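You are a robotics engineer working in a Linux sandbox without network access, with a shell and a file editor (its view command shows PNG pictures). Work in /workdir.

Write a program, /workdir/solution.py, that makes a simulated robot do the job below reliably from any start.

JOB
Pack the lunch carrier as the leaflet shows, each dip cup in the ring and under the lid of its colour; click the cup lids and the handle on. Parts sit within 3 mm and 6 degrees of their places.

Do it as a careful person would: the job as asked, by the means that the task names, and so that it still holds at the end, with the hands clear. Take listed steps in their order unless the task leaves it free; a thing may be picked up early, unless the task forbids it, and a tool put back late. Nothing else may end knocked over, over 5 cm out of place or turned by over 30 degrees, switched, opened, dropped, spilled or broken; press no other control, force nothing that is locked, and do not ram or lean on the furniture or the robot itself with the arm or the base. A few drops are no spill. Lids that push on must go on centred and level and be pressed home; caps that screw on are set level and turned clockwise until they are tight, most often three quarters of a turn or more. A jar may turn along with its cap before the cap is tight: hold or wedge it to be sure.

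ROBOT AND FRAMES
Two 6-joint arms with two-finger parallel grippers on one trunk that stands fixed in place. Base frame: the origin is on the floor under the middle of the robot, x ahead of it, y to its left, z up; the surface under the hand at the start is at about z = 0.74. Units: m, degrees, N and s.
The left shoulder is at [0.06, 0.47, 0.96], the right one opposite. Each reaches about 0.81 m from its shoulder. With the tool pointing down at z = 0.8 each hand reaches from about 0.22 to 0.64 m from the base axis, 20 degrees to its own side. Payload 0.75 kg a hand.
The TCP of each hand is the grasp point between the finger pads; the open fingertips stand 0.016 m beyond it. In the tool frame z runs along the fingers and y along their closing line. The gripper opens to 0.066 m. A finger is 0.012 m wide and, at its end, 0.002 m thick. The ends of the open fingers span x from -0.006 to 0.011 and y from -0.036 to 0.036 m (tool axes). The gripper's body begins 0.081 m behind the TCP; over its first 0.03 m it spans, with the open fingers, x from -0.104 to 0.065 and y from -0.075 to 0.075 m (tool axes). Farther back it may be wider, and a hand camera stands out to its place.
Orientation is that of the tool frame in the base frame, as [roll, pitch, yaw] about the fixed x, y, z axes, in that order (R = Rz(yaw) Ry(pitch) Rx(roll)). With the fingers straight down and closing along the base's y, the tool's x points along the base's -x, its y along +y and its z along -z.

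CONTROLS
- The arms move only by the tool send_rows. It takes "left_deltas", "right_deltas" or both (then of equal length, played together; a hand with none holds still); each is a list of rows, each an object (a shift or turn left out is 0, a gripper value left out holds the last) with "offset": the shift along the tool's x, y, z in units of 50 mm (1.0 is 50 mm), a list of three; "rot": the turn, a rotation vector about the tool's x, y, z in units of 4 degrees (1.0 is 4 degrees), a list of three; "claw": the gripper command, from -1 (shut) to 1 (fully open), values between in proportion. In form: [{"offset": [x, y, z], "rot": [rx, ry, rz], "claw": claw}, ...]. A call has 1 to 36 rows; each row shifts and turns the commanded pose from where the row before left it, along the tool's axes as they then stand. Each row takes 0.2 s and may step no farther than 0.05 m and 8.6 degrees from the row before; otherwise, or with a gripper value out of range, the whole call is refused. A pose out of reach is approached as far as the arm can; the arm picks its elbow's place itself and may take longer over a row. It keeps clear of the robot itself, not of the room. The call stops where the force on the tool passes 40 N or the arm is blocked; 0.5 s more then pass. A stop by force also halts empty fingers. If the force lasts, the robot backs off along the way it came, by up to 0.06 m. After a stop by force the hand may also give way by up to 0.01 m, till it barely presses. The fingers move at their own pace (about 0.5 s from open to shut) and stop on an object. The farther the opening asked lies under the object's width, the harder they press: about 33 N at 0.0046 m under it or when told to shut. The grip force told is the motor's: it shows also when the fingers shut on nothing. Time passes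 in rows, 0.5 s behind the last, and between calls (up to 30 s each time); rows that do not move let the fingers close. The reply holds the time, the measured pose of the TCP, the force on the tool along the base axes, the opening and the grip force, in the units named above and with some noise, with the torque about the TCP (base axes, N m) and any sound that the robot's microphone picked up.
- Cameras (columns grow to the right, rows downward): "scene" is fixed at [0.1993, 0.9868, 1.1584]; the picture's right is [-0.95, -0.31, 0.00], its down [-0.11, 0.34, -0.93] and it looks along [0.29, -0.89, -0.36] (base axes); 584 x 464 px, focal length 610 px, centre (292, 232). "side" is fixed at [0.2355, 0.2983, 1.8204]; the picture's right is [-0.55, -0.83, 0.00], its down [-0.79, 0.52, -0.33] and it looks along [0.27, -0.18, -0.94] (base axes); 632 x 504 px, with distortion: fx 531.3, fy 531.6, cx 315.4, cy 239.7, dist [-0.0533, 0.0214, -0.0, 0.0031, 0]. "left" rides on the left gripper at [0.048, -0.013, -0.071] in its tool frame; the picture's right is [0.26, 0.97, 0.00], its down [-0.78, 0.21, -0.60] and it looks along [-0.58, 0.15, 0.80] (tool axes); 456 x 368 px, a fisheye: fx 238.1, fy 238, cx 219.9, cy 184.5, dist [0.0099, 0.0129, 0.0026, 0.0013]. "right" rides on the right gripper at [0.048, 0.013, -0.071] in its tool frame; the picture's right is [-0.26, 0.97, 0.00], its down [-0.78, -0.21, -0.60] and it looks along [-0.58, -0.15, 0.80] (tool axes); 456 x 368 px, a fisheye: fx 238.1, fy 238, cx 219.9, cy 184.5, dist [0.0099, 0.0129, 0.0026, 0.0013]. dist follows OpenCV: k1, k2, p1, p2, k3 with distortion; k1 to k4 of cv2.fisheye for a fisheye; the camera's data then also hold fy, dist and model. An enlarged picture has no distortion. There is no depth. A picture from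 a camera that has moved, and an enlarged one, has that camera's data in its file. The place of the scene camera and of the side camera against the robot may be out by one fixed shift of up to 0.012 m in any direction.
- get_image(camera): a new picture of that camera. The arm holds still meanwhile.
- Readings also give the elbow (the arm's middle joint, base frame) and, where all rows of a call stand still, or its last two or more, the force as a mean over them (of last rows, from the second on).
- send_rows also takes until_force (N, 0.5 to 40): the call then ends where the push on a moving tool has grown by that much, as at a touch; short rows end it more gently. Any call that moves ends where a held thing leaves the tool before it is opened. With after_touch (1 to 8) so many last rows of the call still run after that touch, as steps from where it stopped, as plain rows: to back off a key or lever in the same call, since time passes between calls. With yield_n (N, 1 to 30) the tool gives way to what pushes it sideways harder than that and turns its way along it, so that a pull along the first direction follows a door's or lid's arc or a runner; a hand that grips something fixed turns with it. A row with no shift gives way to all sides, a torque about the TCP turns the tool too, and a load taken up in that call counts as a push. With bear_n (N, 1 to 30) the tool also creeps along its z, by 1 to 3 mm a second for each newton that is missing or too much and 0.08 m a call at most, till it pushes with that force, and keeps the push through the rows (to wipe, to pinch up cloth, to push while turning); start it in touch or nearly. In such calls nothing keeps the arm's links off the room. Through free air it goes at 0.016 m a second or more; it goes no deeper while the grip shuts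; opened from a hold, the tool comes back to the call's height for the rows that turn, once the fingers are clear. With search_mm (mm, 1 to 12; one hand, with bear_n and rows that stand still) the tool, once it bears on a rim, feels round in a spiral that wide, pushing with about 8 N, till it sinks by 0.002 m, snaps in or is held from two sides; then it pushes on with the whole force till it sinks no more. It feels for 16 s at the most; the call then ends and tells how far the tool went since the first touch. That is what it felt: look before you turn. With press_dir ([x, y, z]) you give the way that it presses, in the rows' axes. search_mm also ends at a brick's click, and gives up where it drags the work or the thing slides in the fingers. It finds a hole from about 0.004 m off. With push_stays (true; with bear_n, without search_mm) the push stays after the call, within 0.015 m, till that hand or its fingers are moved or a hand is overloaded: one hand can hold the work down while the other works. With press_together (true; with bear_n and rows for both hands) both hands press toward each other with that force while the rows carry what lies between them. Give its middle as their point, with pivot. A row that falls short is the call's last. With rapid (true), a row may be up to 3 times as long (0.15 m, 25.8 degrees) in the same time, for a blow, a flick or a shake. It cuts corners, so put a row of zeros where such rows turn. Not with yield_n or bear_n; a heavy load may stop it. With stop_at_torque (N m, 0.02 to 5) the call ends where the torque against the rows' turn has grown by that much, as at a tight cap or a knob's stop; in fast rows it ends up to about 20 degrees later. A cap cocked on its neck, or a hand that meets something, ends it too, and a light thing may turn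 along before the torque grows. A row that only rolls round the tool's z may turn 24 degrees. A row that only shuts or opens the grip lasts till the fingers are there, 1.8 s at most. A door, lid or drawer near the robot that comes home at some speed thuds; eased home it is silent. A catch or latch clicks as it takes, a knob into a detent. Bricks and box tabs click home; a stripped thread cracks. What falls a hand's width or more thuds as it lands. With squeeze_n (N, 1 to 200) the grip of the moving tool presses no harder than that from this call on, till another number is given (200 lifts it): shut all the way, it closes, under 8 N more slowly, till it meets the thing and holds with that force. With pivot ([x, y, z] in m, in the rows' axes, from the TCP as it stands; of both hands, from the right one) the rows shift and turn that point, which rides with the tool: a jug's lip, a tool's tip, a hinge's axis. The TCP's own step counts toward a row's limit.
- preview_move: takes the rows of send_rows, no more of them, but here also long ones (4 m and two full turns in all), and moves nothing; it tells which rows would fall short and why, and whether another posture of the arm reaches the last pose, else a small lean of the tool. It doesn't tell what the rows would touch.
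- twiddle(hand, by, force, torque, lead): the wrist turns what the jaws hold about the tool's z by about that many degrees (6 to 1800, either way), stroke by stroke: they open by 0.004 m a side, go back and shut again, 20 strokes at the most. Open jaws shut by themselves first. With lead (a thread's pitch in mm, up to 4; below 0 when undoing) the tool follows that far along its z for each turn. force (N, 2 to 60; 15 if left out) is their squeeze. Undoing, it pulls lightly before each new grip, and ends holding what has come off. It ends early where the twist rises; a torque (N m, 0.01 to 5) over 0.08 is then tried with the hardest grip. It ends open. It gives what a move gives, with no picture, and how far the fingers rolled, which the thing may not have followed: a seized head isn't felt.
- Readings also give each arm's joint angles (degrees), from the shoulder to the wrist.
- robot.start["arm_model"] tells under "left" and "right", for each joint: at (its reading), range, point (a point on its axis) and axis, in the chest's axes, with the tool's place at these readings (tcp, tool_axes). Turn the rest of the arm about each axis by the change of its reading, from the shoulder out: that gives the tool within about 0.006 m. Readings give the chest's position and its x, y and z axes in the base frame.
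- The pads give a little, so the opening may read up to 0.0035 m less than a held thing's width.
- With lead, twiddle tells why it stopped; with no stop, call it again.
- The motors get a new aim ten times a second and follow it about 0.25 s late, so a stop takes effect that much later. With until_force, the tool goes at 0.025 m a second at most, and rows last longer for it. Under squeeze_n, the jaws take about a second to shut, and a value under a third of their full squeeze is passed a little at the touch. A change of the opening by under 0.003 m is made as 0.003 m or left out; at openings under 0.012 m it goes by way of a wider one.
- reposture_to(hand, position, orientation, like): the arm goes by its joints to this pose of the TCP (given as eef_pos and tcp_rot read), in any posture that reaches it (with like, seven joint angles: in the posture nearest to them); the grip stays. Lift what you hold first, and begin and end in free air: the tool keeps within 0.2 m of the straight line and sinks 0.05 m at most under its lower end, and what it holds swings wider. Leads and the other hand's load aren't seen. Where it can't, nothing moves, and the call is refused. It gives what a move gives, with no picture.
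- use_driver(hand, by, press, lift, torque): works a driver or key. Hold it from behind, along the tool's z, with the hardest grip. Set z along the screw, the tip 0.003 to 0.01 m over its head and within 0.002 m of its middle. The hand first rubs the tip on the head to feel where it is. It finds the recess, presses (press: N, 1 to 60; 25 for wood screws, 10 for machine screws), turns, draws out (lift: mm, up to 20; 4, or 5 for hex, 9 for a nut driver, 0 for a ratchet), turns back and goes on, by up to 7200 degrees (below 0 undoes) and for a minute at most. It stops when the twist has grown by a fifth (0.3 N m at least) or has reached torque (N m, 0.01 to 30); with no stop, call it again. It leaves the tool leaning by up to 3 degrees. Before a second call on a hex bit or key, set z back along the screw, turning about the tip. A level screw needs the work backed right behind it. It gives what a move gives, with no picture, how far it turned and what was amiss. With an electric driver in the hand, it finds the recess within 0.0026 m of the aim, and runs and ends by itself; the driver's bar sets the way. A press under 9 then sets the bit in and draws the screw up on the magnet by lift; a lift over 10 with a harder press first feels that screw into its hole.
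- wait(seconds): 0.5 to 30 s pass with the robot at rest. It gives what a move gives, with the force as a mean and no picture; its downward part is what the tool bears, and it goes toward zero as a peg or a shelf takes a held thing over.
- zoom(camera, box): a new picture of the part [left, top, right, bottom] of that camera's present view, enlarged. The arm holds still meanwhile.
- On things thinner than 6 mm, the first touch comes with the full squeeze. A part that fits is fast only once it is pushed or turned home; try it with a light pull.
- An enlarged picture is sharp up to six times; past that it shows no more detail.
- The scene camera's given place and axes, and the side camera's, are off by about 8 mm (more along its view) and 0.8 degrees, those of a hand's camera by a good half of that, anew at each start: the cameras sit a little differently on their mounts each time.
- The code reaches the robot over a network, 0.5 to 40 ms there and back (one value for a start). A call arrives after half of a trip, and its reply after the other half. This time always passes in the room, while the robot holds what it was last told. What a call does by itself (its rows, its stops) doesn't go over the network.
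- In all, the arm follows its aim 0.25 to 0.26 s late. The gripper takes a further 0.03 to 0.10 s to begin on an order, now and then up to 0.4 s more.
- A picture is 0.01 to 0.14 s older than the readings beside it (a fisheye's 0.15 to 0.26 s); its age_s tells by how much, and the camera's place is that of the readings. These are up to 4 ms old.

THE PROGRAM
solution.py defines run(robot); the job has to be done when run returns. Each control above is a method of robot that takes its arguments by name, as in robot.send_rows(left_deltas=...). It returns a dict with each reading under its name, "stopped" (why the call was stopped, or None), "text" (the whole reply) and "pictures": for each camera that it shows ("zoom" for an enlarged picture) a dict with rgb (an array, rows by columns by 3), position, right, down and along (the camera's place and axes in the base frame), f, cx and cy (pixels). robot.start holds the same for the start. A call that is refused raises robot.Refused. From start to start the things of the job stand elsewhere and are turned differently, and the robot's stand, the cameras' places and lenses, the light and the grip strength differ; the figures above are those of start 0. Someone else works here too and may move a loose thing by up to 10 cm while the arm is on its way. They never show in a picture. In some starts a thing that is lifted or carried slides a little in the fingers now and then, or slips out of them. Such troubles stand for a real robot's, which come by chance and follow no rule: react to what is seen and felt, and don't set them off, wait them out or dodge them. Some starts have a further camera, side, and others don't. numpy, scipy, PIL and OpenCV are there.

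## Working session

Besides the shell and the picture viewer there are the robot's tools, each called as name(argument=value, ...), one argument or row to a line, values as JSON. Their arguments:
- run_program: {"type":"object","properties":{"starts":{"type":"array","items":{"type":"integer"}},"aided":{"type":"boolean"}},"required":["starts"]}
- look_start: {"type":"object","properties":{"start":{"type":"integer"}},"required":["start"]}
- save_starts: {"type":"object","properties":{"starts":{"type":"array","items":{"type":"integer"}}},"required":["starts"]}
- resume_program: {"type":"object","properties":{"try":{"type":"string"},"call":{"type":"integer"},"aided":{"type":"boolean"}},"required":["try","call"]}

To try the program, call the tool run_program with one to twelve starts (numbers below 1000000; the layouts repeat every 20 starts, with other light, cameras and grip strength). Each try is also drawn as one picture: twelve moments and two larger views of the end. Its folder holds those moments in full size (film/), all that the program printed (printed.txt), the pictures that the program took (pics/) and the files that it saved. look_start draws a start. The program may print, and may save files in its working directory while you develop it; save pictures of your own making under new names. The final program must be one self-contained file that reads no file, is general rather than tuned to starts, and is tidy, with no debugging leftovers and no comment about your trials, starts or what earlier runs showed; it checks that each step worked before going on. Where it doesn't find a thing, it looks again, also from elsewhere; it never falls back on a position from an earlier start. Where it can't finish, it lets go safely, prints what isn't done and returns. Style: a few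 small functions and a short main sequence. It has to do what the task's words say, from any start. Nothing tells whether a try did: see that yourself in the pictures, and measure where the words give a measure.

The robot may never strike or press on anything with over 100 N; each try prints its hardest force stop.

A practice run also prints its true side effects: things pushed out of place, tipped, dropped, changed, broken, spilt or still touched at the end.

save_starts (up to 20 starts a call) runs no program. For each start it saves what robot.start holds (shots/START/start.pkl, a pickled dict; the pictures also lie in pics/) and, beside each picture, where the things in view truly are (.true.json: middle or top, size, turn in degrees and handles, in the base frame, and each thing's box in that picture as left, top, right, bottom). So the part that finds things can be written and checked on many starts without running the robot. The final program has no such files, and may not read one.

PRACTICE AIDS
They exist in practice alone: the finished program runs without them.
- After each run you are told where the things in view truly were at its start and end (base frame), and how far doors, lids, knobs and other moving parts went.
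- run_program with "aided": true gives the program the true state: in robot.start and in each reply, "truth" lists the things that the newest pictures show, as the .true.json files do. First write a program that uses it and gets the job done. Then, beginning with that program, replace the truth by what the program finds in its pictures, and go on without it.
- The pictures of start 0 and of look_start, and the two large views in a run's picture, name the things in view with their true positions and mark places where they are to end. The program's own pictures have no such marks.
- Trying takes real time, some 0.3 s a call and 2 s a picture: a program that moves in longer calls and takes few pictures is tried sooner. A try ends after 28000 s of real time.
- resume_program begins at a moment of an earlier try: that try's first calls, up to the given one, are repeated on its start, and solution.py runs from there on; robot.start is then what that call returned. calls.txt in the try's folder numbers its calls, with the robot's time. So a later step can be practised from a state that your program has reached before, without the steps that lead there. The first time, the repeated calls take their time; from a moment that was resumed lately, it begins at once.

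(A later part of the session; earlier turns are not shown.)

```bash
cd /workdir/dev; cat a_geom.py b_shapes.py c_view.py
```

```text
"""Pack the lunch carrier.

Every part is found by fitting its outline to the edges in the hand cameras' pictures. It is then
picked up, brought into line over its place while a camera watches both, lowered, and checked.
"""
from contextlib import suppress
from dataclasses import dataclass
from functools import partial
from itertools import product

import cv2
import numpy as np
from numpy.linalg import inv, norm
from scipy.spatial import cKDTree
from scipy.spatial.transform import Rotation

TABLE, TRAY = 0.74, 0.744                   # heights of the table top and of a tray's floor
POST, POST_TOP = 0.076, 0.168               # a post's distance from the frame's middle; its height
BASE, TIN_HEIGHT, RIM = 0.006, 0.05, 0.0626
TIN_FLOOR, RING, RING_CIRCLE = 0.007, 0.0059, 0.0337
TIP = np.array([0.0034, 0, 0.016])          # between the fingertips, in the tool frame
OPEN = 0.066
UP = np.array([0, 0, 1.0])
DOWN = np.diag([-1.0, 1, -1, 1])            # tool pointing down, closing along y


class Failed(Exception):
    """A step did not work."""


class Lost(Failed):
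    """The carrier is not seen where it stood."""


# ---------------------------------------------------------------- geometry

def shift(x=0.0, y=0.0, z=0.0):
    T = np.eye(4)
    T[:3, 3] = x, y, z
    return T


def turn(x=0.0, y=0.0, z=0.0):
    """The pose turned by a rotation vector in degrees."""
    T = np.eye(4)
    T[:3, :3] = cv2.Rodrigues(np.radians([x, y, z]))[0]
    return T


def angles(T):
    """The rotation vector of a pose, in degrees."""
    return Rotation.from_matrix(T[:3, :3]).as_rotvec(degrees=True)


def turn_about(point, vector):
    return shift(*point) @ turn(*vector) @ shift(*-np.asarray(point))


def apply(T, points):
    return np.asarray(points) @ T[:3, :3].T + T[:3, 3]


def unit(v):
    return v / (norm(v, axis=-1, keepdims=True) + 1e-12)


def heading(v):
    return np.degrees(np.arctan2(v[1], v[0]))


def wrap(angle, period=360):
    return (angle + period / 2) % period - period / 2


def lean(T):
    """The rotation vector, in degrees, that would stand a pose upright."""
    return np.degrees(np.cross(T[:3, 2], UP))


# ---------------------------------------------------------------- outlines
# An outline takes the eye's place in the part's frame and gives the edges seen from there, as
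# pieces (points, directions along the edge, directions out of the part, kind of contrast).

def circle(radius, z, count, x=0.0):
    a = (np.arange(count) + 0.5) * 2 * np.pi / count
    out = np.c_[np.cos(a), np.sin(a), 0 * a]
    return out * radius + [x, 0, z], np.cross(UP, out), out


def segment(a, b, count, out):
    a, b = np.array(a, float), np.array(b, float)
    points = a + np.outer((np.arange(count) + 1) / (count + 1), b - a)
    return points, np.tile(unit(b - a), (count, 1)), np.tile(out, (count, 1))


def tube(points, along, radius, eye, kind):
    out = unit(np.cross(along, points - eye))
    return [(points + s * radius * out, along, s * out, kind) for s in (-1, 1)]


def cylinder(a, b, radius, eye, kind, count, ends=(0, 1), inner=False):
    """A cylinder's silhouette; with inner, also the edge between its side and its visible end."""
    a, b = np.array(a, float), np.array(b, float)
    axis = unit(b - a)
    side = eye - a - (eye - a) @ axis * axis
    front, across, limb = unit(side), np.cross(axis, unit(side)), radius / max(radius, norm(side))
    pieces = []
    for s in (-1, 1) if limb < 0.8 else ():
        out = front * limb + s * across * np.sqrt(1 - limb ** 2)
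        steps = max(2, int(count * norm(b - a) / (2 * np.pi * max(radius, 0.008))))
        pieces.append((*segment(a + radius * out, b + radius * out, steps, out), kind))
    ring = circle(1, 0, count)[0]
    out, facing = ring[:, :2] @ [front, across], ring[:, 0] > limb
    for middle, up in [((a, -axis), (b, axis))[i] for i in ends]:
        capped = (eye - middle) @ up > 0
        for seen, contrast in (facing != capped, kind), (facing & capped & inner, 'any'):
            pieces.append((middle + radius * out[seen], np.cross(axis, out[seen]), out[seen] + up, contrast))
    return pieces


def only(pieces, test):
    masks = [test(piece[0]) for piece in pieces]
    return [(p[m], along[m], out[m], kind) for (p, along, out, kind), m in zip(pieces, masks)]


def clear_of(eye, radius, low, high, solid=True):
    """A test for points not hidden from the eye by an upright cylinder, or by its wall alone."""
    def test(points):
        ray = points[:, None] + unit(eye - points)[:, None] * np.linspace(0.001, 0.16, 80)[:, None]
        r = np.hypot(ray[..., 0], ray[..., 1])
        return ~((r < radius) & (solid | (r > radius - 0.005)) & (ray[..., 2] > low) & (ray[..., 2] < high)).any(1)
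    return test


def placed(outline, T, eye):
    """An outline as seen in another frame, in which its part has the pose T."""
    R = T[:3, :3].T
    return [(apply(T, p), along @ R, out @ R, kind) for p, along, out, kind in outline(apply(inv(T), eye))]


def finger_edges(gap, side, back=0.03):
    """A finger's outer and inner edge, each from its tip to so far back."""
    tips = np.array([[0.0083, 0.0019, 0.016], [-0.0015, 0, 0.016]])
    slopes = np.array([[0.204, 0.436, -1], [-0.347, 0.097, -1]])
    return (np.stack([tips, tips + back * slopes], 1) + [0, gap / 2, 0]) * [1, side, 1]


def fingers_outline(eye):
    pieces = []
    for s in -1, 1:
        outer, inner = finger_edges(OPEN, s)
        pieces += [(*segment(*outer, 20, (1, 0.3 * s, 0)), 'dark'), (*segment(*inner, 20, (-1, -s, 0)), 'dark'),
                   (*segment(outer[0] - [0, 0.0019 * s, 0], inner[0], 8, (0, -s, 1)), 'dark')]
    return pieces


def tray_outline(eye):
    corners = [(-0.17, -0.155), (0.17, -0.155), (0.17, 0.155), (-0.17, 0.155)]
    return [(*segment((*a, 0.013), (*b, 0.013), 24, (*np.add(a, b), 0)), 'pale')
            for a, b in zip(corners, corners[1:] + corners[:1])]


def posts_outline(eye):
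    pieces = []
    for x in -POST, POST:
        pieces += cylinder((x, 0, BASE), (x, 0, POST_TOP - 0.002), 0.003, eye, 'any', 14, ends=())
        pieces.append((*circle(0.0015, POST_TOP, 8, x), 'any'))
    return pieces


def disc_outline(eye):
    return [(*circle(0.0655, BASE, 90), 'pale')]


def frame_outline(eye):
    pieces = only(disc_outline(eye), lambda p: abs(p[:, 1]) > 0.012)
    for s in -1, 1:
        corners = np.array([(0.066, -0.01, BASE), (0.085, -0.01, BASE), (0.085, 0.01, BASE), (0.066, 0.01, BASE)])
        corners[:, 0] *= s
        pieces += [(*segment(a, b, 6, np.cross(b - a, UP)), 'any') for a, b in zip(corners, corners[1:])]
    return pieces + posts_outline(eye)


def rim_outline(eye):
    return tube(*circle(RIM, 0.0486, 100)[:2], 0.0015, eye, 'dark')


def tin_outline(colour, eye):
    ears = []
    for x in -POST, POST:
        ears += cylinder((x, 0, 0.0334), (x, 0, 0.0424), 0.00925, eye, 'any', 24, inner=True)
        ears.append((*circle(0.006, 0.0424, 16, x), 'any'))
    wall = cylinder((0, 0, 0.0045), (0, 0, 0.046), 0.0636, eye, colour, 60, ends=(0,))
    return rim_outline(eye) + only(ears, clear_of(eye, 0.064, 0, TIN_HEIGHT)) + wall


def ring_outline(colour, eye):
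    points, along, out = circle(0.01855, RING, 48)
    hole = points - np.outer(out @ eye < 0, RING * UP)
    return cylinder((0, 0, 0), (0, 0, RING), 0.02055, eye, colour, 48) + [(hole, along, -out, colour)]


def cup_outline(colour, eye):
    return cylinder((0, 0, 0.0008), (0, 0, 0.026), 0.01685, eye, colour, 60)


def cup_top_outline(colour, eye):
    return only(cup_outline(colour, eye), lambda p: p[:, 2] > 0.012) + only([(*circle(0.0165, 0.027, 60), 'any')], lambda p: p @ (eye * [1, 1, 0]) > 0)


def cap_outline(colour, eye):
    top = cylinder((0, 0, 0), (0, 0, 0.0105), 0.0188, eye, colour, 60, ends=(1,), inner=True)[-2:]
    return top + cylinder((0, 0, 0.0003), (0, 0, 0.009), 0.0197, eye, colour, 60, ends=(0,))


def lid_outline(eye):
    return [(*circle(0.0635, 0.0065, 100), 'blue')] + cylinder((0, 0, 0.0215), (0, 0, 0.0298), 0.012, eye, 'dark', 30)


def handle_outline(eye):
    pieces = cylinder((-0.034, 0, 0.053), (0.034, 0, 0.053), 0.0089, eye, 'wood', 36)
    bend = np.linspace(0, np.pi / 2, 7)
    wire = np.r_[np.linspace((0.038, 0, 0.053), (0.057, 0, 0.053), 6),
                 np.c_[0.0605 + 0.0155 * np.sin(bend), 0 * bend, 0.0375 + 0.0155 * np.cos(bend)],
                 np.linspace((POST, 0, 0.034), (POST, 0, 0.026), 3)]
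    for s in -1, 1:
        points = wire * [s, 1, 1]
        pieces += tube(points, unit(np.gradient(points, axis=0)), 0.0025, eye, 'any')
        pieces += cylinder((s * POST, 0, 0), (s * POST, 0, 0.0213), 0.0088, eye, 'any', 24, inner=True)
    return pieces


# ---------------------------------------------------------------- pictures

# Hue, its tolerance, and the chroma of a clear patch, in the plane of log(R / G) and log(G / B).
PAINTS = {'red': (3, 15, 0.45), 'wood': (24, 20, 0.45), 'yellow': (76, 17, 0.68), 'green': (140, 40, 0.12),
          'blue': (240, 30, 0.3), 'pale': (235, 180, 0)}


class View:
    """A picture with its camera's pose, to which outlines are fitted."""

    def __init__(self, picture, pose):
        self.picture, self.pose = picture, pose
        colour = np.log(cv2.GaussianBlur(np.float32(picture['rgb']), (0, 0), 0.8) + 30)
        chroma = colour[..., 0] - colour[..., 1] + 1j * (colour[..., 1] - colour[..., 2])
        self.free = np.ones(chroma.shape, np.uint8)
        self.layers, self.paint = {'any': colour, 'dark': -1.7 * colour.max(2)}, {}
        for kind, (hue, tolerance, _) in PAINTS.items():
            turned = chroma * np.exp(-1j * np.radians(hue))
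            self.layers[kind] = np.float32(2.5 * turned.real)
            self.paint[kind] = np.float32(abs(turned) * (abs(np.angle(turned, deg=True)) <= tolerance))

    def project(self, points):
        p, local = self.picture, (np.asarray(points) - self.pose[:3, 3]) @ self.pose[:3, :3]
        scale = 1 / np.maximum(local[..., 2], 1e-3)
        if p.get('model') == 'fisheye':
            r = np.hypot(local[..., 0], local[..., 1]) + 1e-12
            angle = np.arctan2(r, local[..., 2])
            scale = angle * np.polyval([*p['dist'][::-1], 1], angle ** 2) / r
        return local[..., :2] * scale[..., None] * [p['f'], p.get('fy', p['f'])] + [p['cx'] - 0.5, p['cy'] - 0.5]

    def hide(self, points):
        """Leave out the part of the picture that these points span."""
        hull = cv2.convexHull(np.int32(np.clip(self.project(points), -9000, 9000)))
        cv2.fillConvexPoly(self.free, hull, 0)
        cv2.polylines(self.free, [hull], True, 0, 7)

    @staticmethod
    def sample(image, pixels):
        """An image at an array (rows, columns, 2) of pixels, always with an axis for channels."""
        pixels = np.float32(np.clip(pixels, -9000, 9000))
        mode = cv2.BORDER_CONSTANT if image.dtype == np.uint8 else cv2.BORDER_REPLICATE
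        return cv2.remap(image, pixels, None, cv2.INTER_LINEAR, borderMode=mode).reshape(*pixels.shape[:2], -1)

    def sees(self, points):
        return self.sample(self.free, self.project(points)[None])[0, :, 0] > 0

    def trace(self, outline, T):
        """For each kind of contrast: the outline's points, their pixels and their outward normals."""
        pieces = placed(outline, T, self.pose[:3, 3])
        for kind in dict.fromkeys(piece[3] for piece in pieces if len(piece[0])):
            points, along, out = (np.concatenate([p[i] for p in pieces if p[3] == kind]) for i in range(3))
            pixels = self.project(points)
            normals = unit(self.project(points + 1e-4 * along) - pixels)[:, ::-1] * [1, -1]
            normals *= np.sign(((self.project(points + 1e-4 * unit(out)) - pixels) * normals).sum(1))[:, None]
            yield kind, points, pixels, normals

    def patches(self, colour, z):
        """The middles of the patches of a paint, taken to lie at this height over the table."""
        grid = np.stack(np.meshgrid(np.arange(0.2, 0.8, 0.002), np.arange(-0.6, 0.8, 0.002), z), -1)[:, :, 0]
        mask = self.sample(self.free * (self.paint[colour] > PAINTS[colour][2]), self.project(grid))
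        _, _, stats, middles = cv2.connectedComponentsWithStats(mask)
        return [grid[round(row), round(column)] for (column, row), area in zip(middles[1:], stats[1:, 4]) if area > 25]

    def painted(self, points, colour, chroma=0.08):
        """The share of these points at which the picture has the hue of a paint."""
        return np.mean(self.sample(self.paint[colour] * self.free, self.project(points)[None]) > chroma)

    def across(self, point):
        """Two directions across the view at a point, and the size of a pixel there."""
        ways = np.linalg.svd([point - self.pose[:3, 3]])[2][1:]
        return ways, 1e-3 / norm(self.project(point + 1e-3 * ways) - self.project(point), axis=1).mean()

    def search(self, outline, poses, span, fineness=14, level=False):
        """Of these poses, each moved by up to span across the view or level, the one best on edges."""
        across, pixel = self.across(poses[0][:3, 3])
        blur = max(1.2, span / pixel / fineness)
        steps = np.linspace(-span, span, 2 * int(span / (1.3 * blur * pixel) + 0.5) + 1)
        moves = np.stack(np.meshgrid(steps, steps), -1).reshape(-1, 2) @ (np.eye(2, 3) if level else across)
        slopes, best = {}, (-1, poses[0])
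        for T in poses:
            score, count = 0, 0
            for kind, points, _, normals in self.trace(outline, T):
                if kind not in slopes:
                    soft = cv2.GaussianBlur(self.layers[kind], (0, 0), blur)
                    slopes[kind] = [cv2.Sobel(soft, cv2.CV_32F, *d, scale=blur / 8) for d in ((1, 0), (0, 1))]
                at = self.project(points + moves[:, None])
                gx, gy = (self.sample(g, at) for g in slopes[kind])
                slope = gx * normals[:, :1] + gy * normals[:, 1:]
                slope = (slope ** 2).sum(2) if kind == 'any' else np.minimum(slope[..., 0], 0) ** 2
                skew = ((gx * normals[:, 1:] - gy * normals[:, :1]) ** 2).sum(2)
                free = self.sample(self.free, at)[..., 0] > 0
                score = score + np.where(free, slope / (slope + 0.04 ** 2 + 6 * skew), 0.2).sum(1)
                count += len(points)
            if score.max() / count > best[0]:
                best = score.max() / count, shift(*moves[score.argmax()]) @ T
        return best[1], blur, best[0]

    def edges(self, kind, pixels, normals, reach):
        """Along each normal: where edges lie, how clear they are, and whether the point is in view."""
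        steps = np.arange(-reach, reach + 1.0)
        line = pixels[:, None] + normals[:, None] * steps[:, None]
        a, b, c = (self.sample(self.layers[kind], line + k * normals[:, None, ::-1] * [1, -1]) for k in (-1.5, 0, 1.5))
        slope = np.gradient(a + b + c, axis=1) / 3
        slope = norm(slope, axis=2) if kind == 'any' else -slope[..., 0]
        before, here, after = slope[:, :-2], slope[:, 1:-1], slope[:, 2:]
        free = self.sample(self.free, line)[..., 0] > 0
        skew = 0.8 * norm(c - a, axis=2)[:, 1:-1]
        weight = (here > np.maximum(before, 0)) * (here >= after) * here ** 2 / (here ** 2 + 0.05 ** 2 + skew ** 2)
        offset = steps[1:-1] + np.clip(0.5 * (before - after) / np.minimum(before - 2 * here + after, -1e-9), -0.5, 0.5)
        return offset, weight * free[:, 1:-1], free[:, reach]

    def fit(self, outline, T, blur, slack):
        """Draw the outline on to the nearest edges, ever more finely.

        slack: how far the pose may be out (m along the axes, degrees about them).
        Gives the pose, the share of the outline in view that lies on edges, and the covariance.
        """
        first, prior = T, 1 / np.r_[slack[:3], np.radians(slack[3:])] ** 2
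        finest = max(0.7, 0.00025 / self.across(T[:3, 3])[1])
        for width in [*np.geomspace(max(2 * blur, finest), finest, 9), finest]:
            traced = list(self.trace(outline, T))
            points, pixels, normals = (np.concatenate([t[i] for t in traced]) for i in (1, 2, 3))
            found = [self.edges(kind, px, n, int(3 * width + 3)) for kind, _, px, n in traced]
            offset, weight, seen = map(np.concatenate, zip(*found))
            G = np.stack([((self.project(points + 1e-5 * e) - pixels) * normals).sum(1) / 1e-5 for e in np.eye(3)], 1)
            J, step = np.c_[G, np.cross(points - T[:3, 3], G)], np.zeros(6)
            gone = np.r_[T[:3, 3] - first[:3, 3], np.radians(angles(T @ inv(first)))]
            for _ in range(4):
                pull = weight * np.exp(-0.5 * ((offset - (J @ step)[:, None]) / width) ** 2)
                match = pull.sum(1) / (pull.sum(1) + 0.15)
                target = (pull * offset).sum(1) / (pull.sum(1) + 1e-12)
                weighted = J.T * match / (2 * width) ** 2
                covariance = inv(weighted @ J + np.diag(prior))
                step = covariance @ (weighted @ target - prior * gone)
            T = shift(*step[:3]) @ turn_about(T[:3, 3], np.degrees(step[3:])) @ T
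        return T, (match * seen).sum() / max(seen.sum(), 0.4 * len(seen)), covariance

    def locate(self, outline, poses, span, tilt=4.0):
        T, blur, _ = self.search(outline, poses, span)
        return self.fit(outline, T, blur + 0.5, (0.015, 0.015, 0.015, tilt, tilt, 5))

    def refine(self, outline, T, slack):
        """Correct a pose that is nearly known, from as much of the outline as is in view."""
        return self.fit(outline, T, slack / self.across(T[:3, 3])[1] / 2, (slack, slack, slack, 0.5, 0.5, 1))
```

```bash
cd /workdir/dev; cat d_arm.py e_world.py
```

```text
# ---------------------------------------------------------------- arms

UPPER, FORE, HAND = 0.3058, 0.3, 0.2
CRUISE = 1.02
FRICTION = np.array([0.12, 1.03, 0.4, 0.14, 0.2, 0.17])     # degrees by which each joint trails its command
WRIST_TO_TOOL = turn(y=-90) @ DOWN


def camera_pose(picture):
    T = shift(*picture['position'])
    T[:3, :3] = Rotation.from_matrix(np.transpose([picture[k] for k in ('right', 'down', 'along')])).as_matrix()
    return T


class Arm:
    """One arm. It learns how its tool truly leans and how far each joint sags under its command."""

    def __init__(self, robot, side):
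        self.robot, self.side = robot, side
        self.shoulder = np.array(robot.start['arm_model'][side]['point'][1]) + robot.start['chest position']
        self.clicks = 0
        self.take(robot.start)
        self.command = self.read.copy()
        self.wide = View(robot.start['pictures'][side], np.eye(4))
        self.camera = self.told_camera = inv(self.read) @ camera_pose(self.wide.picture)
        self.offsets, self.doubt = np.zeros(7), np.diag([2, 2, 2, 1.5, 2, 0.5, 0.5]) ** 2
        self.sag = np.array([0, 0.45, -0.2, 0, 0.15, 0])
        self.finger_fit = 0.7
        self.load = self.held = None        # the name of the part in the fingers; its pose in the tool frame

    def take(self, reply):
        self.read = shift(*reply[self.side + '_eef_pos'])
        self.read[:3, :3] = Rotation.from_euler('xyz', reply[self.side + '_tcp_rot'], degrees=True).as_matrix()
        self.gap, self.force = reply[self.side + '_finger_gap'], np.array(reply[self.side + '_wrist_force'])
        self.reply = reply
        self.clicks += sum(reply['text'].count(word) for word in ('snap', 'click'))

    def wrist(self, T):
        return T[:3, 3] - HAND * T[:3, 2] - self.shoulder

    def joints(self, T):
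        """The joint angles for a pose, in degrees: waist, shoulder, elbow and the wrist's three."""
        w = self.wrist(T)
        d = np.clip(norm(w), 0.05, UPPER + FORE - 1e-6)
        lift = np.degrees(np.arcsin(w[2] / norm(w)) + np.arccos((UPPER ** 2 + d ** 2 - FORE ** 2) / (2 * UPPER * d)))
        bend = np.degrees(np.arccos((d ** 2 - UPPER ** 2 - FORE ** 2) / (2 * UPPER * FORE)))
        M = inv(turn(z=heading(w)) @ turn(y=bend - lift)) @ T @ inv(WRIST_TO_TOOL)
        pitch = np.degrees(np.arccos(np.clip(M[0, 0], -1, 1)))
        return np.array([heading(w), lift, bend, heading((-M[2, 0], M[1, 0])), pitch, heading((M[0, 2], M[0, 1]))])

    def forward(self, q):
        return (shift(*self.shoulder) @ turn(z=q[0]) @ turn(y=-q[1]) @ shift(UPPER) @ turn(y=q[2]) @ shift(FORE)
                @ turn(x=q[3]) @ turn(y=q[4]) @ shift(HAND) @ turn(x=q[5]) @ WRIST_TO_TOOL)

    def reaches(self, T, stretch=0.594):
        T = self.as_read(T)
        q = self.joints(T)
        return 0.2 < norm(self.wrist(T)) < stretch and abs(q[3]) < 150 and 15 < q[4] < 120 and abs(q[5]) < 165

    def drawn_in(self, T, stretch):
        """The pose, moved towards the shoulder as far as needed to keep it within this stretch."""
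        w = self.wrist(T)
        excess = max(0, norm(w[:2]) - np.sqrt(stretch ** 2 - w[2] ** 2))
        return shift(*-excess * unit(w[:2])) @ T

    def error_axes(self, T):
        """The axes about which the offsets of the joints and of the camera's mount turn the tool."""
        q = self.joints(T)
        forearm = turn(z=q[0]) @ turn(y=q[2] - q[1])
        return np.c_[UP, forearm[:3, 1], forearm[:3, 0], (forearm @ turn(x=q[3]))[:3, 1], T[:3, 2], T[:3, :2]]

    def as_read(self, T):
        return turn_about(T[:3, 3], -self.error_axes(T) @ self.offsets) @ T

    @property
    def pose(self):
        """Where the tool is thought to be."""
        return turn_about(self.read[:3, 3], self.error_axes(self.read) @ self.offsets) @ self.read

    def learn(self, T, covariance, square=False):
        """Improve the offsets from a thing seen at T that stands upright, or also square to the robot.

        Gives the pose of the thing, corrected.
        """
        axes, n = self.error_axes(self.read), 3 if square else 2
        misses = (lean(T) - heading(T[:, 0]) * UP)[:n]
        noise = np.degrees(1) ** 2 * covariance[3:3 + n, 3:3 + n] + 0.3 ** 2 * np.eye(n)
        self.doubt = self.doubt + 0.15 ** 2 * np.eye(7)
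        gain = self.doubt @ axes[:n].T @ inv(axes[:n] @ self.doubt @ axes[:n].T + noise)
        self.offsets = self.offsets + gain @ misses
        self.doubt = self.doubt - gain @ axes[:n] @ self.doubt
        return turn_about(self.read[:3, 3], axes @ gain @ misses) @ T

    def send(self, poses, **options):
        """Command a series of poses."""
        for first in range(0, len(poses), 36):
            rows = []
            for T in poses[first:first + 36]:
                step, self.command = inv(self.command) @ T, T
                rows.append({'offset': (step[:3, 3] / 0.05).tolist(), 'rot': (angles(step) / 4).tolist()})
            self.take(self.robot.send_rows(**{self.side + '_deltas': rows}, **options))
            if self.reply['stopped']:
                self.command = self.read.copy()
                raise Failed(f"the {self.side} arm stopped: {self.reply['stopped']}")

    def path(self, goal, spin, stride):
        """The joint angles along the straight way to a pose, turning about the vertical by spin."""
        start = self.read
        way, rest = goal[:3, 3] - start[:3, 3], angles(inv(turn(z=spin) @ start) @ goal)
        share = np.linspace(0, 1, int(1.3 * max(norm(way) / stride, (abs(spin) + norm(rest)) / 7)) + 2)
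        poses = [shift(*s * way) @ turn_about(start[:3, 3], s * spin * UP) @ start @ turn(*s * rest)
                 for s in share - 0.3 * np.sin(2 * np.pi * share) / (2 * np.pi)]
        return np.array([self.joints(self.drawn_in(T, 0.6)) for T in poses])

    def move(self, T, stride=0.04):
        """Go straight to a pose, each joint commanded as far beyond it as it will trail."""
        goal = self.as_read(T)
        spin = wrap(2 * heading(Rotation.from_matrix((goal @ inv(self.read))[:3, :3]).as_quat()[:1:-1]))
        path = min((self.path(goal, s, stride) for s in (spin, spin - np.copysign(360, spin))),
                   key=lambda q: abs(np.diff(q, axis=0)).max(0).sum() * 9 + len(q))
        poses, side = [], np.zeros(6)
        for q, change in zip(path[1:], np.diff(path, axis=0)):
            side = np.where(abs(change) > 0.04, np.sign(change), side)
            poses.append(self.forward(q + self.sag + side * FRICTION))
        self.send(self.subdivide(poses) + [poses[-1]])
        limit = 0.5 if stride > 0.02 else 0.1       # a slow move may have ended on something
        self.sag = self.sag + np.clip(0.6 * wrap(path[-1] - self.joints(self.read)), -limit, limit)

    def travel(self, T):
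        """Go up, across at a height that clears everything, and down to a pose."""
        for end in self.pose, T:
            if end[2, 3] < CRUISE - 0.02:
                self.move(self.drawn_in(shift(z=CRUISE - end[2, 3]) @ end, 0.585))
        self.move(T)

    def park(self):
        T = shift(0.3, np.copysign(0.38, self.shoulder[1]), 1.05) @ DOWN
        if norm(self.read[:3, 3] - T[:3, 3]) > 0.02:
            self.travel(T)

    def subdivide(self, poses):
        """The poses, with more between them where a step would be too long for one row."""
        last, fine = self.command, []
        for T in poses:
            step = inv(last) @ T
            count = int(max(norm(step[:3, 3]) / 0.048, norm(angles(step)) / 8.4)) + 1
            fine += [last @ shift(*step[:3, 3] * k / count) @ turn(*angles(step) * k / count) for k in range(1, count)]
            fine.append(T)
            last = T
        return fine

    def settle(self, T, within=0.0015, tries=4):
        for _ in range(tries):
            miss = inv(T) @ self.pose
            if norm(miss[:3, 3]) < within and norm(angles(miss)) < 1:
                break
            self.move(T)

    def grip(self, gap, **options):
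        claw = float(np.clip(2 * gap / OPEN - 1, -1, 1))
        self.take(self.robot.send_rows(**{self.side + '_deltas': [{'claw': claw}]}, **options))

    def look(self, points=None, margin=0.0):
        """A picture by the hand's camera: the whole one, or enlarged about these points."""
        if points is None:
            picture = self.robot.get_image(camera=self.side)['pictures'][self.side]
        else:
            local = apply(inv(self.pose @ self.camera), points)
            pixels, size = self.wide.project(local), self.wide.free.shape[::-1]
            border = margin * self.wide.picture['f'] / norm(local, axis=1).mean()
            low = np.clip(pixels.min(0) - border, 0, np.subtract(size, 60))
            high = np.clip(pixels.max(0) + border, low + 60, size)
            picture = self.robot.zoom(camera=self.side, box=[int(k) for k in (*low, *high)])['pictures']['zoom']
        self.read = camera_pose(picture) @ inv(self.told_camera)
        view = View(picture, self.pose @ self.camera)
        self.hide_fingers(view)
        return view

    def hide_fingers(self, view):
        for s in -1, 1:
            edges = np.concatenate([finger_edges(self.gap, s, back) for back in (0.02, 0.04, 0.07)]).reshape(-1, 3)
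            view.hide(apply(self.pose, np.r_[edges, [[-0.03, s * (self.gap / 2 + 0.035), -0.05]]]))

    def find_fingers(self):
        """Correct the camera's place on the hand by where it sees the open fingers."""
        view = self.look(apply(self.pose, [[0.02, -0.06, -0.014], [-0.03, 0.06, -0.014], [0.025, 0, 0.016]]))
        view.pose, view.free[:] = self.told_camera, 1
        towards = unit(TIP - self.told_camera[:3, 3])
        guesses = [shift(*d * towards) for d in np.arange(-0.016, 0.017, 0.002)]
        T, blur, _ = view.search(fingers_outline, guesses, 0.012)
        T, quality, _ = view.fit(fingers_outline, T, blur, (0.01, 0.01, 0.01, 0.3, 0.3, 0.3))
        if quality > self.finger_fit:
            self.finger_fit, self.camera = quality, inv(T) @ self.told_camera


# ---------------------------------------------------------------- the parts

def pinch(point, yaw=0, tilt=0):
    """The tool with its fingertips at a point, leaning towards its camera's side by tilt."""
    return shift(*point) @ turn(z=yaw) @ turn(y=-tilt) @ DOWN @ shift(*-TIP)


@dataclass
class Part:
    outline: callable
    radius: float = 0.0
    colour: str = None
    paint: tuple = (0, 0)           # radius and height of a circle on which the colour shows
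    key: callable = None            # a round piece of the outline, for a quick search
    grasps: list = None             # poses of the tool in the part's frame
    width: float = 0.0              # between the fingers
    squeeze: float = 200
    symmetry: int = 15              # a turn by so many degrees leaves it the same
    distance: float = 0.15          # of the camera, for a close look


COLOURS = 'red', 'yellow', 'green'
LYING = shift(z=0.0095) @ turn(x=90) @ shift(z=-0.053)          # the handle on its side
TILTS = 0, 12, 24, 36
POST_GRASPS = [pinch((POST, 0, 0.128), side + a, tilt) for side in (90, -90) for a in (0, -30, 30) for tilt in TILTS]
RIM_GRASPS = [turn(z=a) @ pinch((0, 0.063, 0.033), side, tilt)
              for a in (0, -20, 20, -40, 40) for side in (0, 180) for tilt in TILTS]
BAR_GRASPS = [turn_about(0.053 * UP, (roll, 0, 0)) @ pinch((0, 0, 0.046), side)
              for roll in (0, -15, 15, -30, 30, -45, 45, -90, 90) for side in (0, 180)]
PARTS = {
    'left tray': Part(tray_outline),
    'right tray': Part(tray_outline),
    'frame': Part(frame_outline, 0.07, None, (0, 0.06), disc_outline, POST_GRASPS, 0.006, 200, 180, 0.27),
    'lid': Part(lid_outline, 0.064, 'blue', (0.045, 0.01), None, [pinch(0.02 * UP, 0, tilt) for tilt in (*TILTS, 45)],
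                0.024, distance=0.2),
    'handle': Part(handle_outline, 0.085, 'wood', (0.003, 0.053), None, BAR_GRASPS, 0.018, 200, 180, 0.22),
}
for c in 'blue', 'red', 'yellow':
    PARTS[c + ' tin'] = Part(partial(tin_outline, c), 0.07, c, (0.0636, 0.025), rim_outline, RIM_GRASPS, 0.003, 200, 180, 0.23)
for c in COLOURS:
    PARTS[c + ' cup'] = Part(partial(cup_outline, c), 0.017, c, (0.0168, 0.018), None,
                             [pinch(0.014 * UP, 0, tilt) for tilt in TILTS[1:]], 0.0337, 10)
    PARTS[c + ' cap'] = Part(partial(cap_outline, c), 0.02, c, (0.01, 0.0105), None,
                             [pinch(0.002 * UP, 0, tilt) for tilt in TILTS[1:]], 0.039, 20)
LOOSE = list(PARTS)
PARTS.update({c + ' ring': Part(partial(ring_outline, c), 0.021, c, (0.0196, RING)) for c in COLOURS})


def outline_points(outline, T, eye=UP * 9):
    return np.concatenate([piece[0] for piece in placed(outline, T, eye)])


def turned(name, T):
    """The poses that a part at T may equally be said to have."""
    return [T @ turn(z=a) for a in range(0, 360, PARTS[name].symmetry)]


def stood(T):
    """The pose made upright, about a point a little above its foot."""
    return turn_about(apply(T, 0.025 * UP), lean(T)) @ T


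# ---------------------------------------------------------------- finding the parts

LOOKOUTS = {'left': [(0.34, 0.26), (0.46, 0.3), (0.56, 0.36), (0.36, 0.08), (0.34, 0.52), (0.48, 0.56), (0.48, 0.16)],
            'right': [(0.34, -0.1), (0.46, -0.15), (0.55, -0.25), (0.32, -0.3), (0.44, -0.36), (0.28, 0.02)]}


def guesses(view, name):
    """The poses at which a part may lie in a wide picture, the likeliest first."""
    part, found = PARTS[name], []
    floor = TRAY if part.colour else TABLE
    if part.colour and not part.key:
        rests, yaws = ([np.eye(4), LYING, turn(z=180) @ LYING], range(0, 180, 6)) if name == 'handle' else ([np.eye(4)], [0])
        for rest in rests:
            for x, y, _ in view.patches(part.colour, floor + apply(rest, part.paint[1] * UP)[2]):
                poses = [shift(x, y, floor) @ turn(z=a) @ rest for a in yaws]
                found.append(view.search(part.outline, poses, 0.008 if name == 'handle' else 0.016, level=True))
    else:
        spots = np.array([(x, y, floor) for x in np.arange(0.28, 0.7, 0.1) for y in np.arange(-0.4, 0.7, 0.1)])
        for spot in spots[view.sees(spots)]:
            T, _, score = view.search(part.key or part.outline, [shift(*spot)], 0.06, 25 if part.key else 10, True)
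            if score > 0.3:
                poses = [T @ turn(z=a) for a in (range(0, 180, 5) if part.key else range(-8, 9, 2))]
                found.append(view.search(part.outline, poses, 0.003 if part.key else 0.02, 4, True))
    distinct = []
    for T, _, score in sorted(found, key=lambda f: -f[2]):
        if score > 0.3 and all(norm(T[:2, 3] - other[:2, 3]) > 0.02 for other in distinct):
            distinct.append(T)
    return distinct


def has_colour(view, name, T):
    part = PARTS[name]
    if not part.colour:
        return True
    points = apply(T, circle(*part.paint, 60)[0])
    return view.painted(points[np.argsort(norm(points - view.pose[:3, 3], axis=1))[:12]], part.colour) > 0.55


def examine(arm, name, T, span, identify=False):
    """Look closely at a resting part expected within span of T. Gives its pose, or None."""
    part = PARTS[name]
    view = arm.look(outline_points(part.outline, T), span + 0.004)
    seen, quality, covariance = view.locate(part.outline, [T], span)
    shown = view.sees(outline_points(part.outline, seen, view.pose[:3, 3])).mean()
    if quality < (0.5 if name == 'handle' else 0.62) or shown < 0.6 or abs(seen[2, 3] - T[2, 3]) > 0.015:
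        return None
    if identify and not has_colour(view, name, seen):
        return None
    if part.key or 'tray' in name:
        seen = arm.learn(seen, covariance, 'tray' in name)
    return seen if name == 'handle' else stood(seen)


class Bench:
    """The two arms, and where the parts were last seen."""

    def __init__(self, robot):
        self.left, self.right = self.arms = Arm(robot, 'left'), Arm(robot, 'right')
        self.places, self.stack = {}, {}

    def other(self, arm):
        return self.right if arm is self.left else self.left

    def restack(self, F):
        """Note a new pose of the frame, and with it of all that is packed."""
        self.places.update({name: F @ T for name, T in self.stack.items()})

    def taken(self, T):
        """Whether a known part already stands at this place."""
        return any(norm(T[:2, 3] - place[:2, 3]) < 0.8 * PARTS[name].radius
                   for name, place in self.places.items() if name != 'handle')

    def scan(self, arm, names):
        """Look for these parts from where the arm is."""
        if arm.finger_fit < 0.8:
            arm.find_fingers()
        wide = arm.look()
        for name in names:
            wide.pose = arm.pose @ arm.camera
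            if 'tray' in name:
                tried = [T for T in guesses(wide, name) if (T[1, 3] > 0.1) == name.startswith('left')]
            else:
                tried = [T for T in guesses(wide, name) if not self.taken(T)]
            for T in tried[:3]:
                seen = examine(arm, name, T, 0.006, identify=True)
                if seen is not None:
                    self.places[name] = seen
                    break

    def find(self, arm, names):
        """Look for these parts from one place after another, till all are found."""
        self.other(arm).park()
        for x, y in LOOKOUTS[arm.side]:
            missing = [name for name in names if name not in self.places]
            if missing or arm.finger_fit < 0.8:
                arm.travel(shift(x, y, 1.05) @ DOWN)
                self.scan(arm, missing)

    def survey(self):
        left = ['left tray', 'frame', 'blue tin', 'red tin', 'red cap'] + [c + ' cup' for c in COLOURS]
        self.find(self.left, left)
        self.find(self.right, [name for name in LOOSE if name not in left])

    def locate(self, name):
        for arm in self.arms if name not in self.places else ():
            self.find(arm, [name])
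        if name not in self.places:
            raise Failed(f'the {name} was not found')
        return self.places[name]
```

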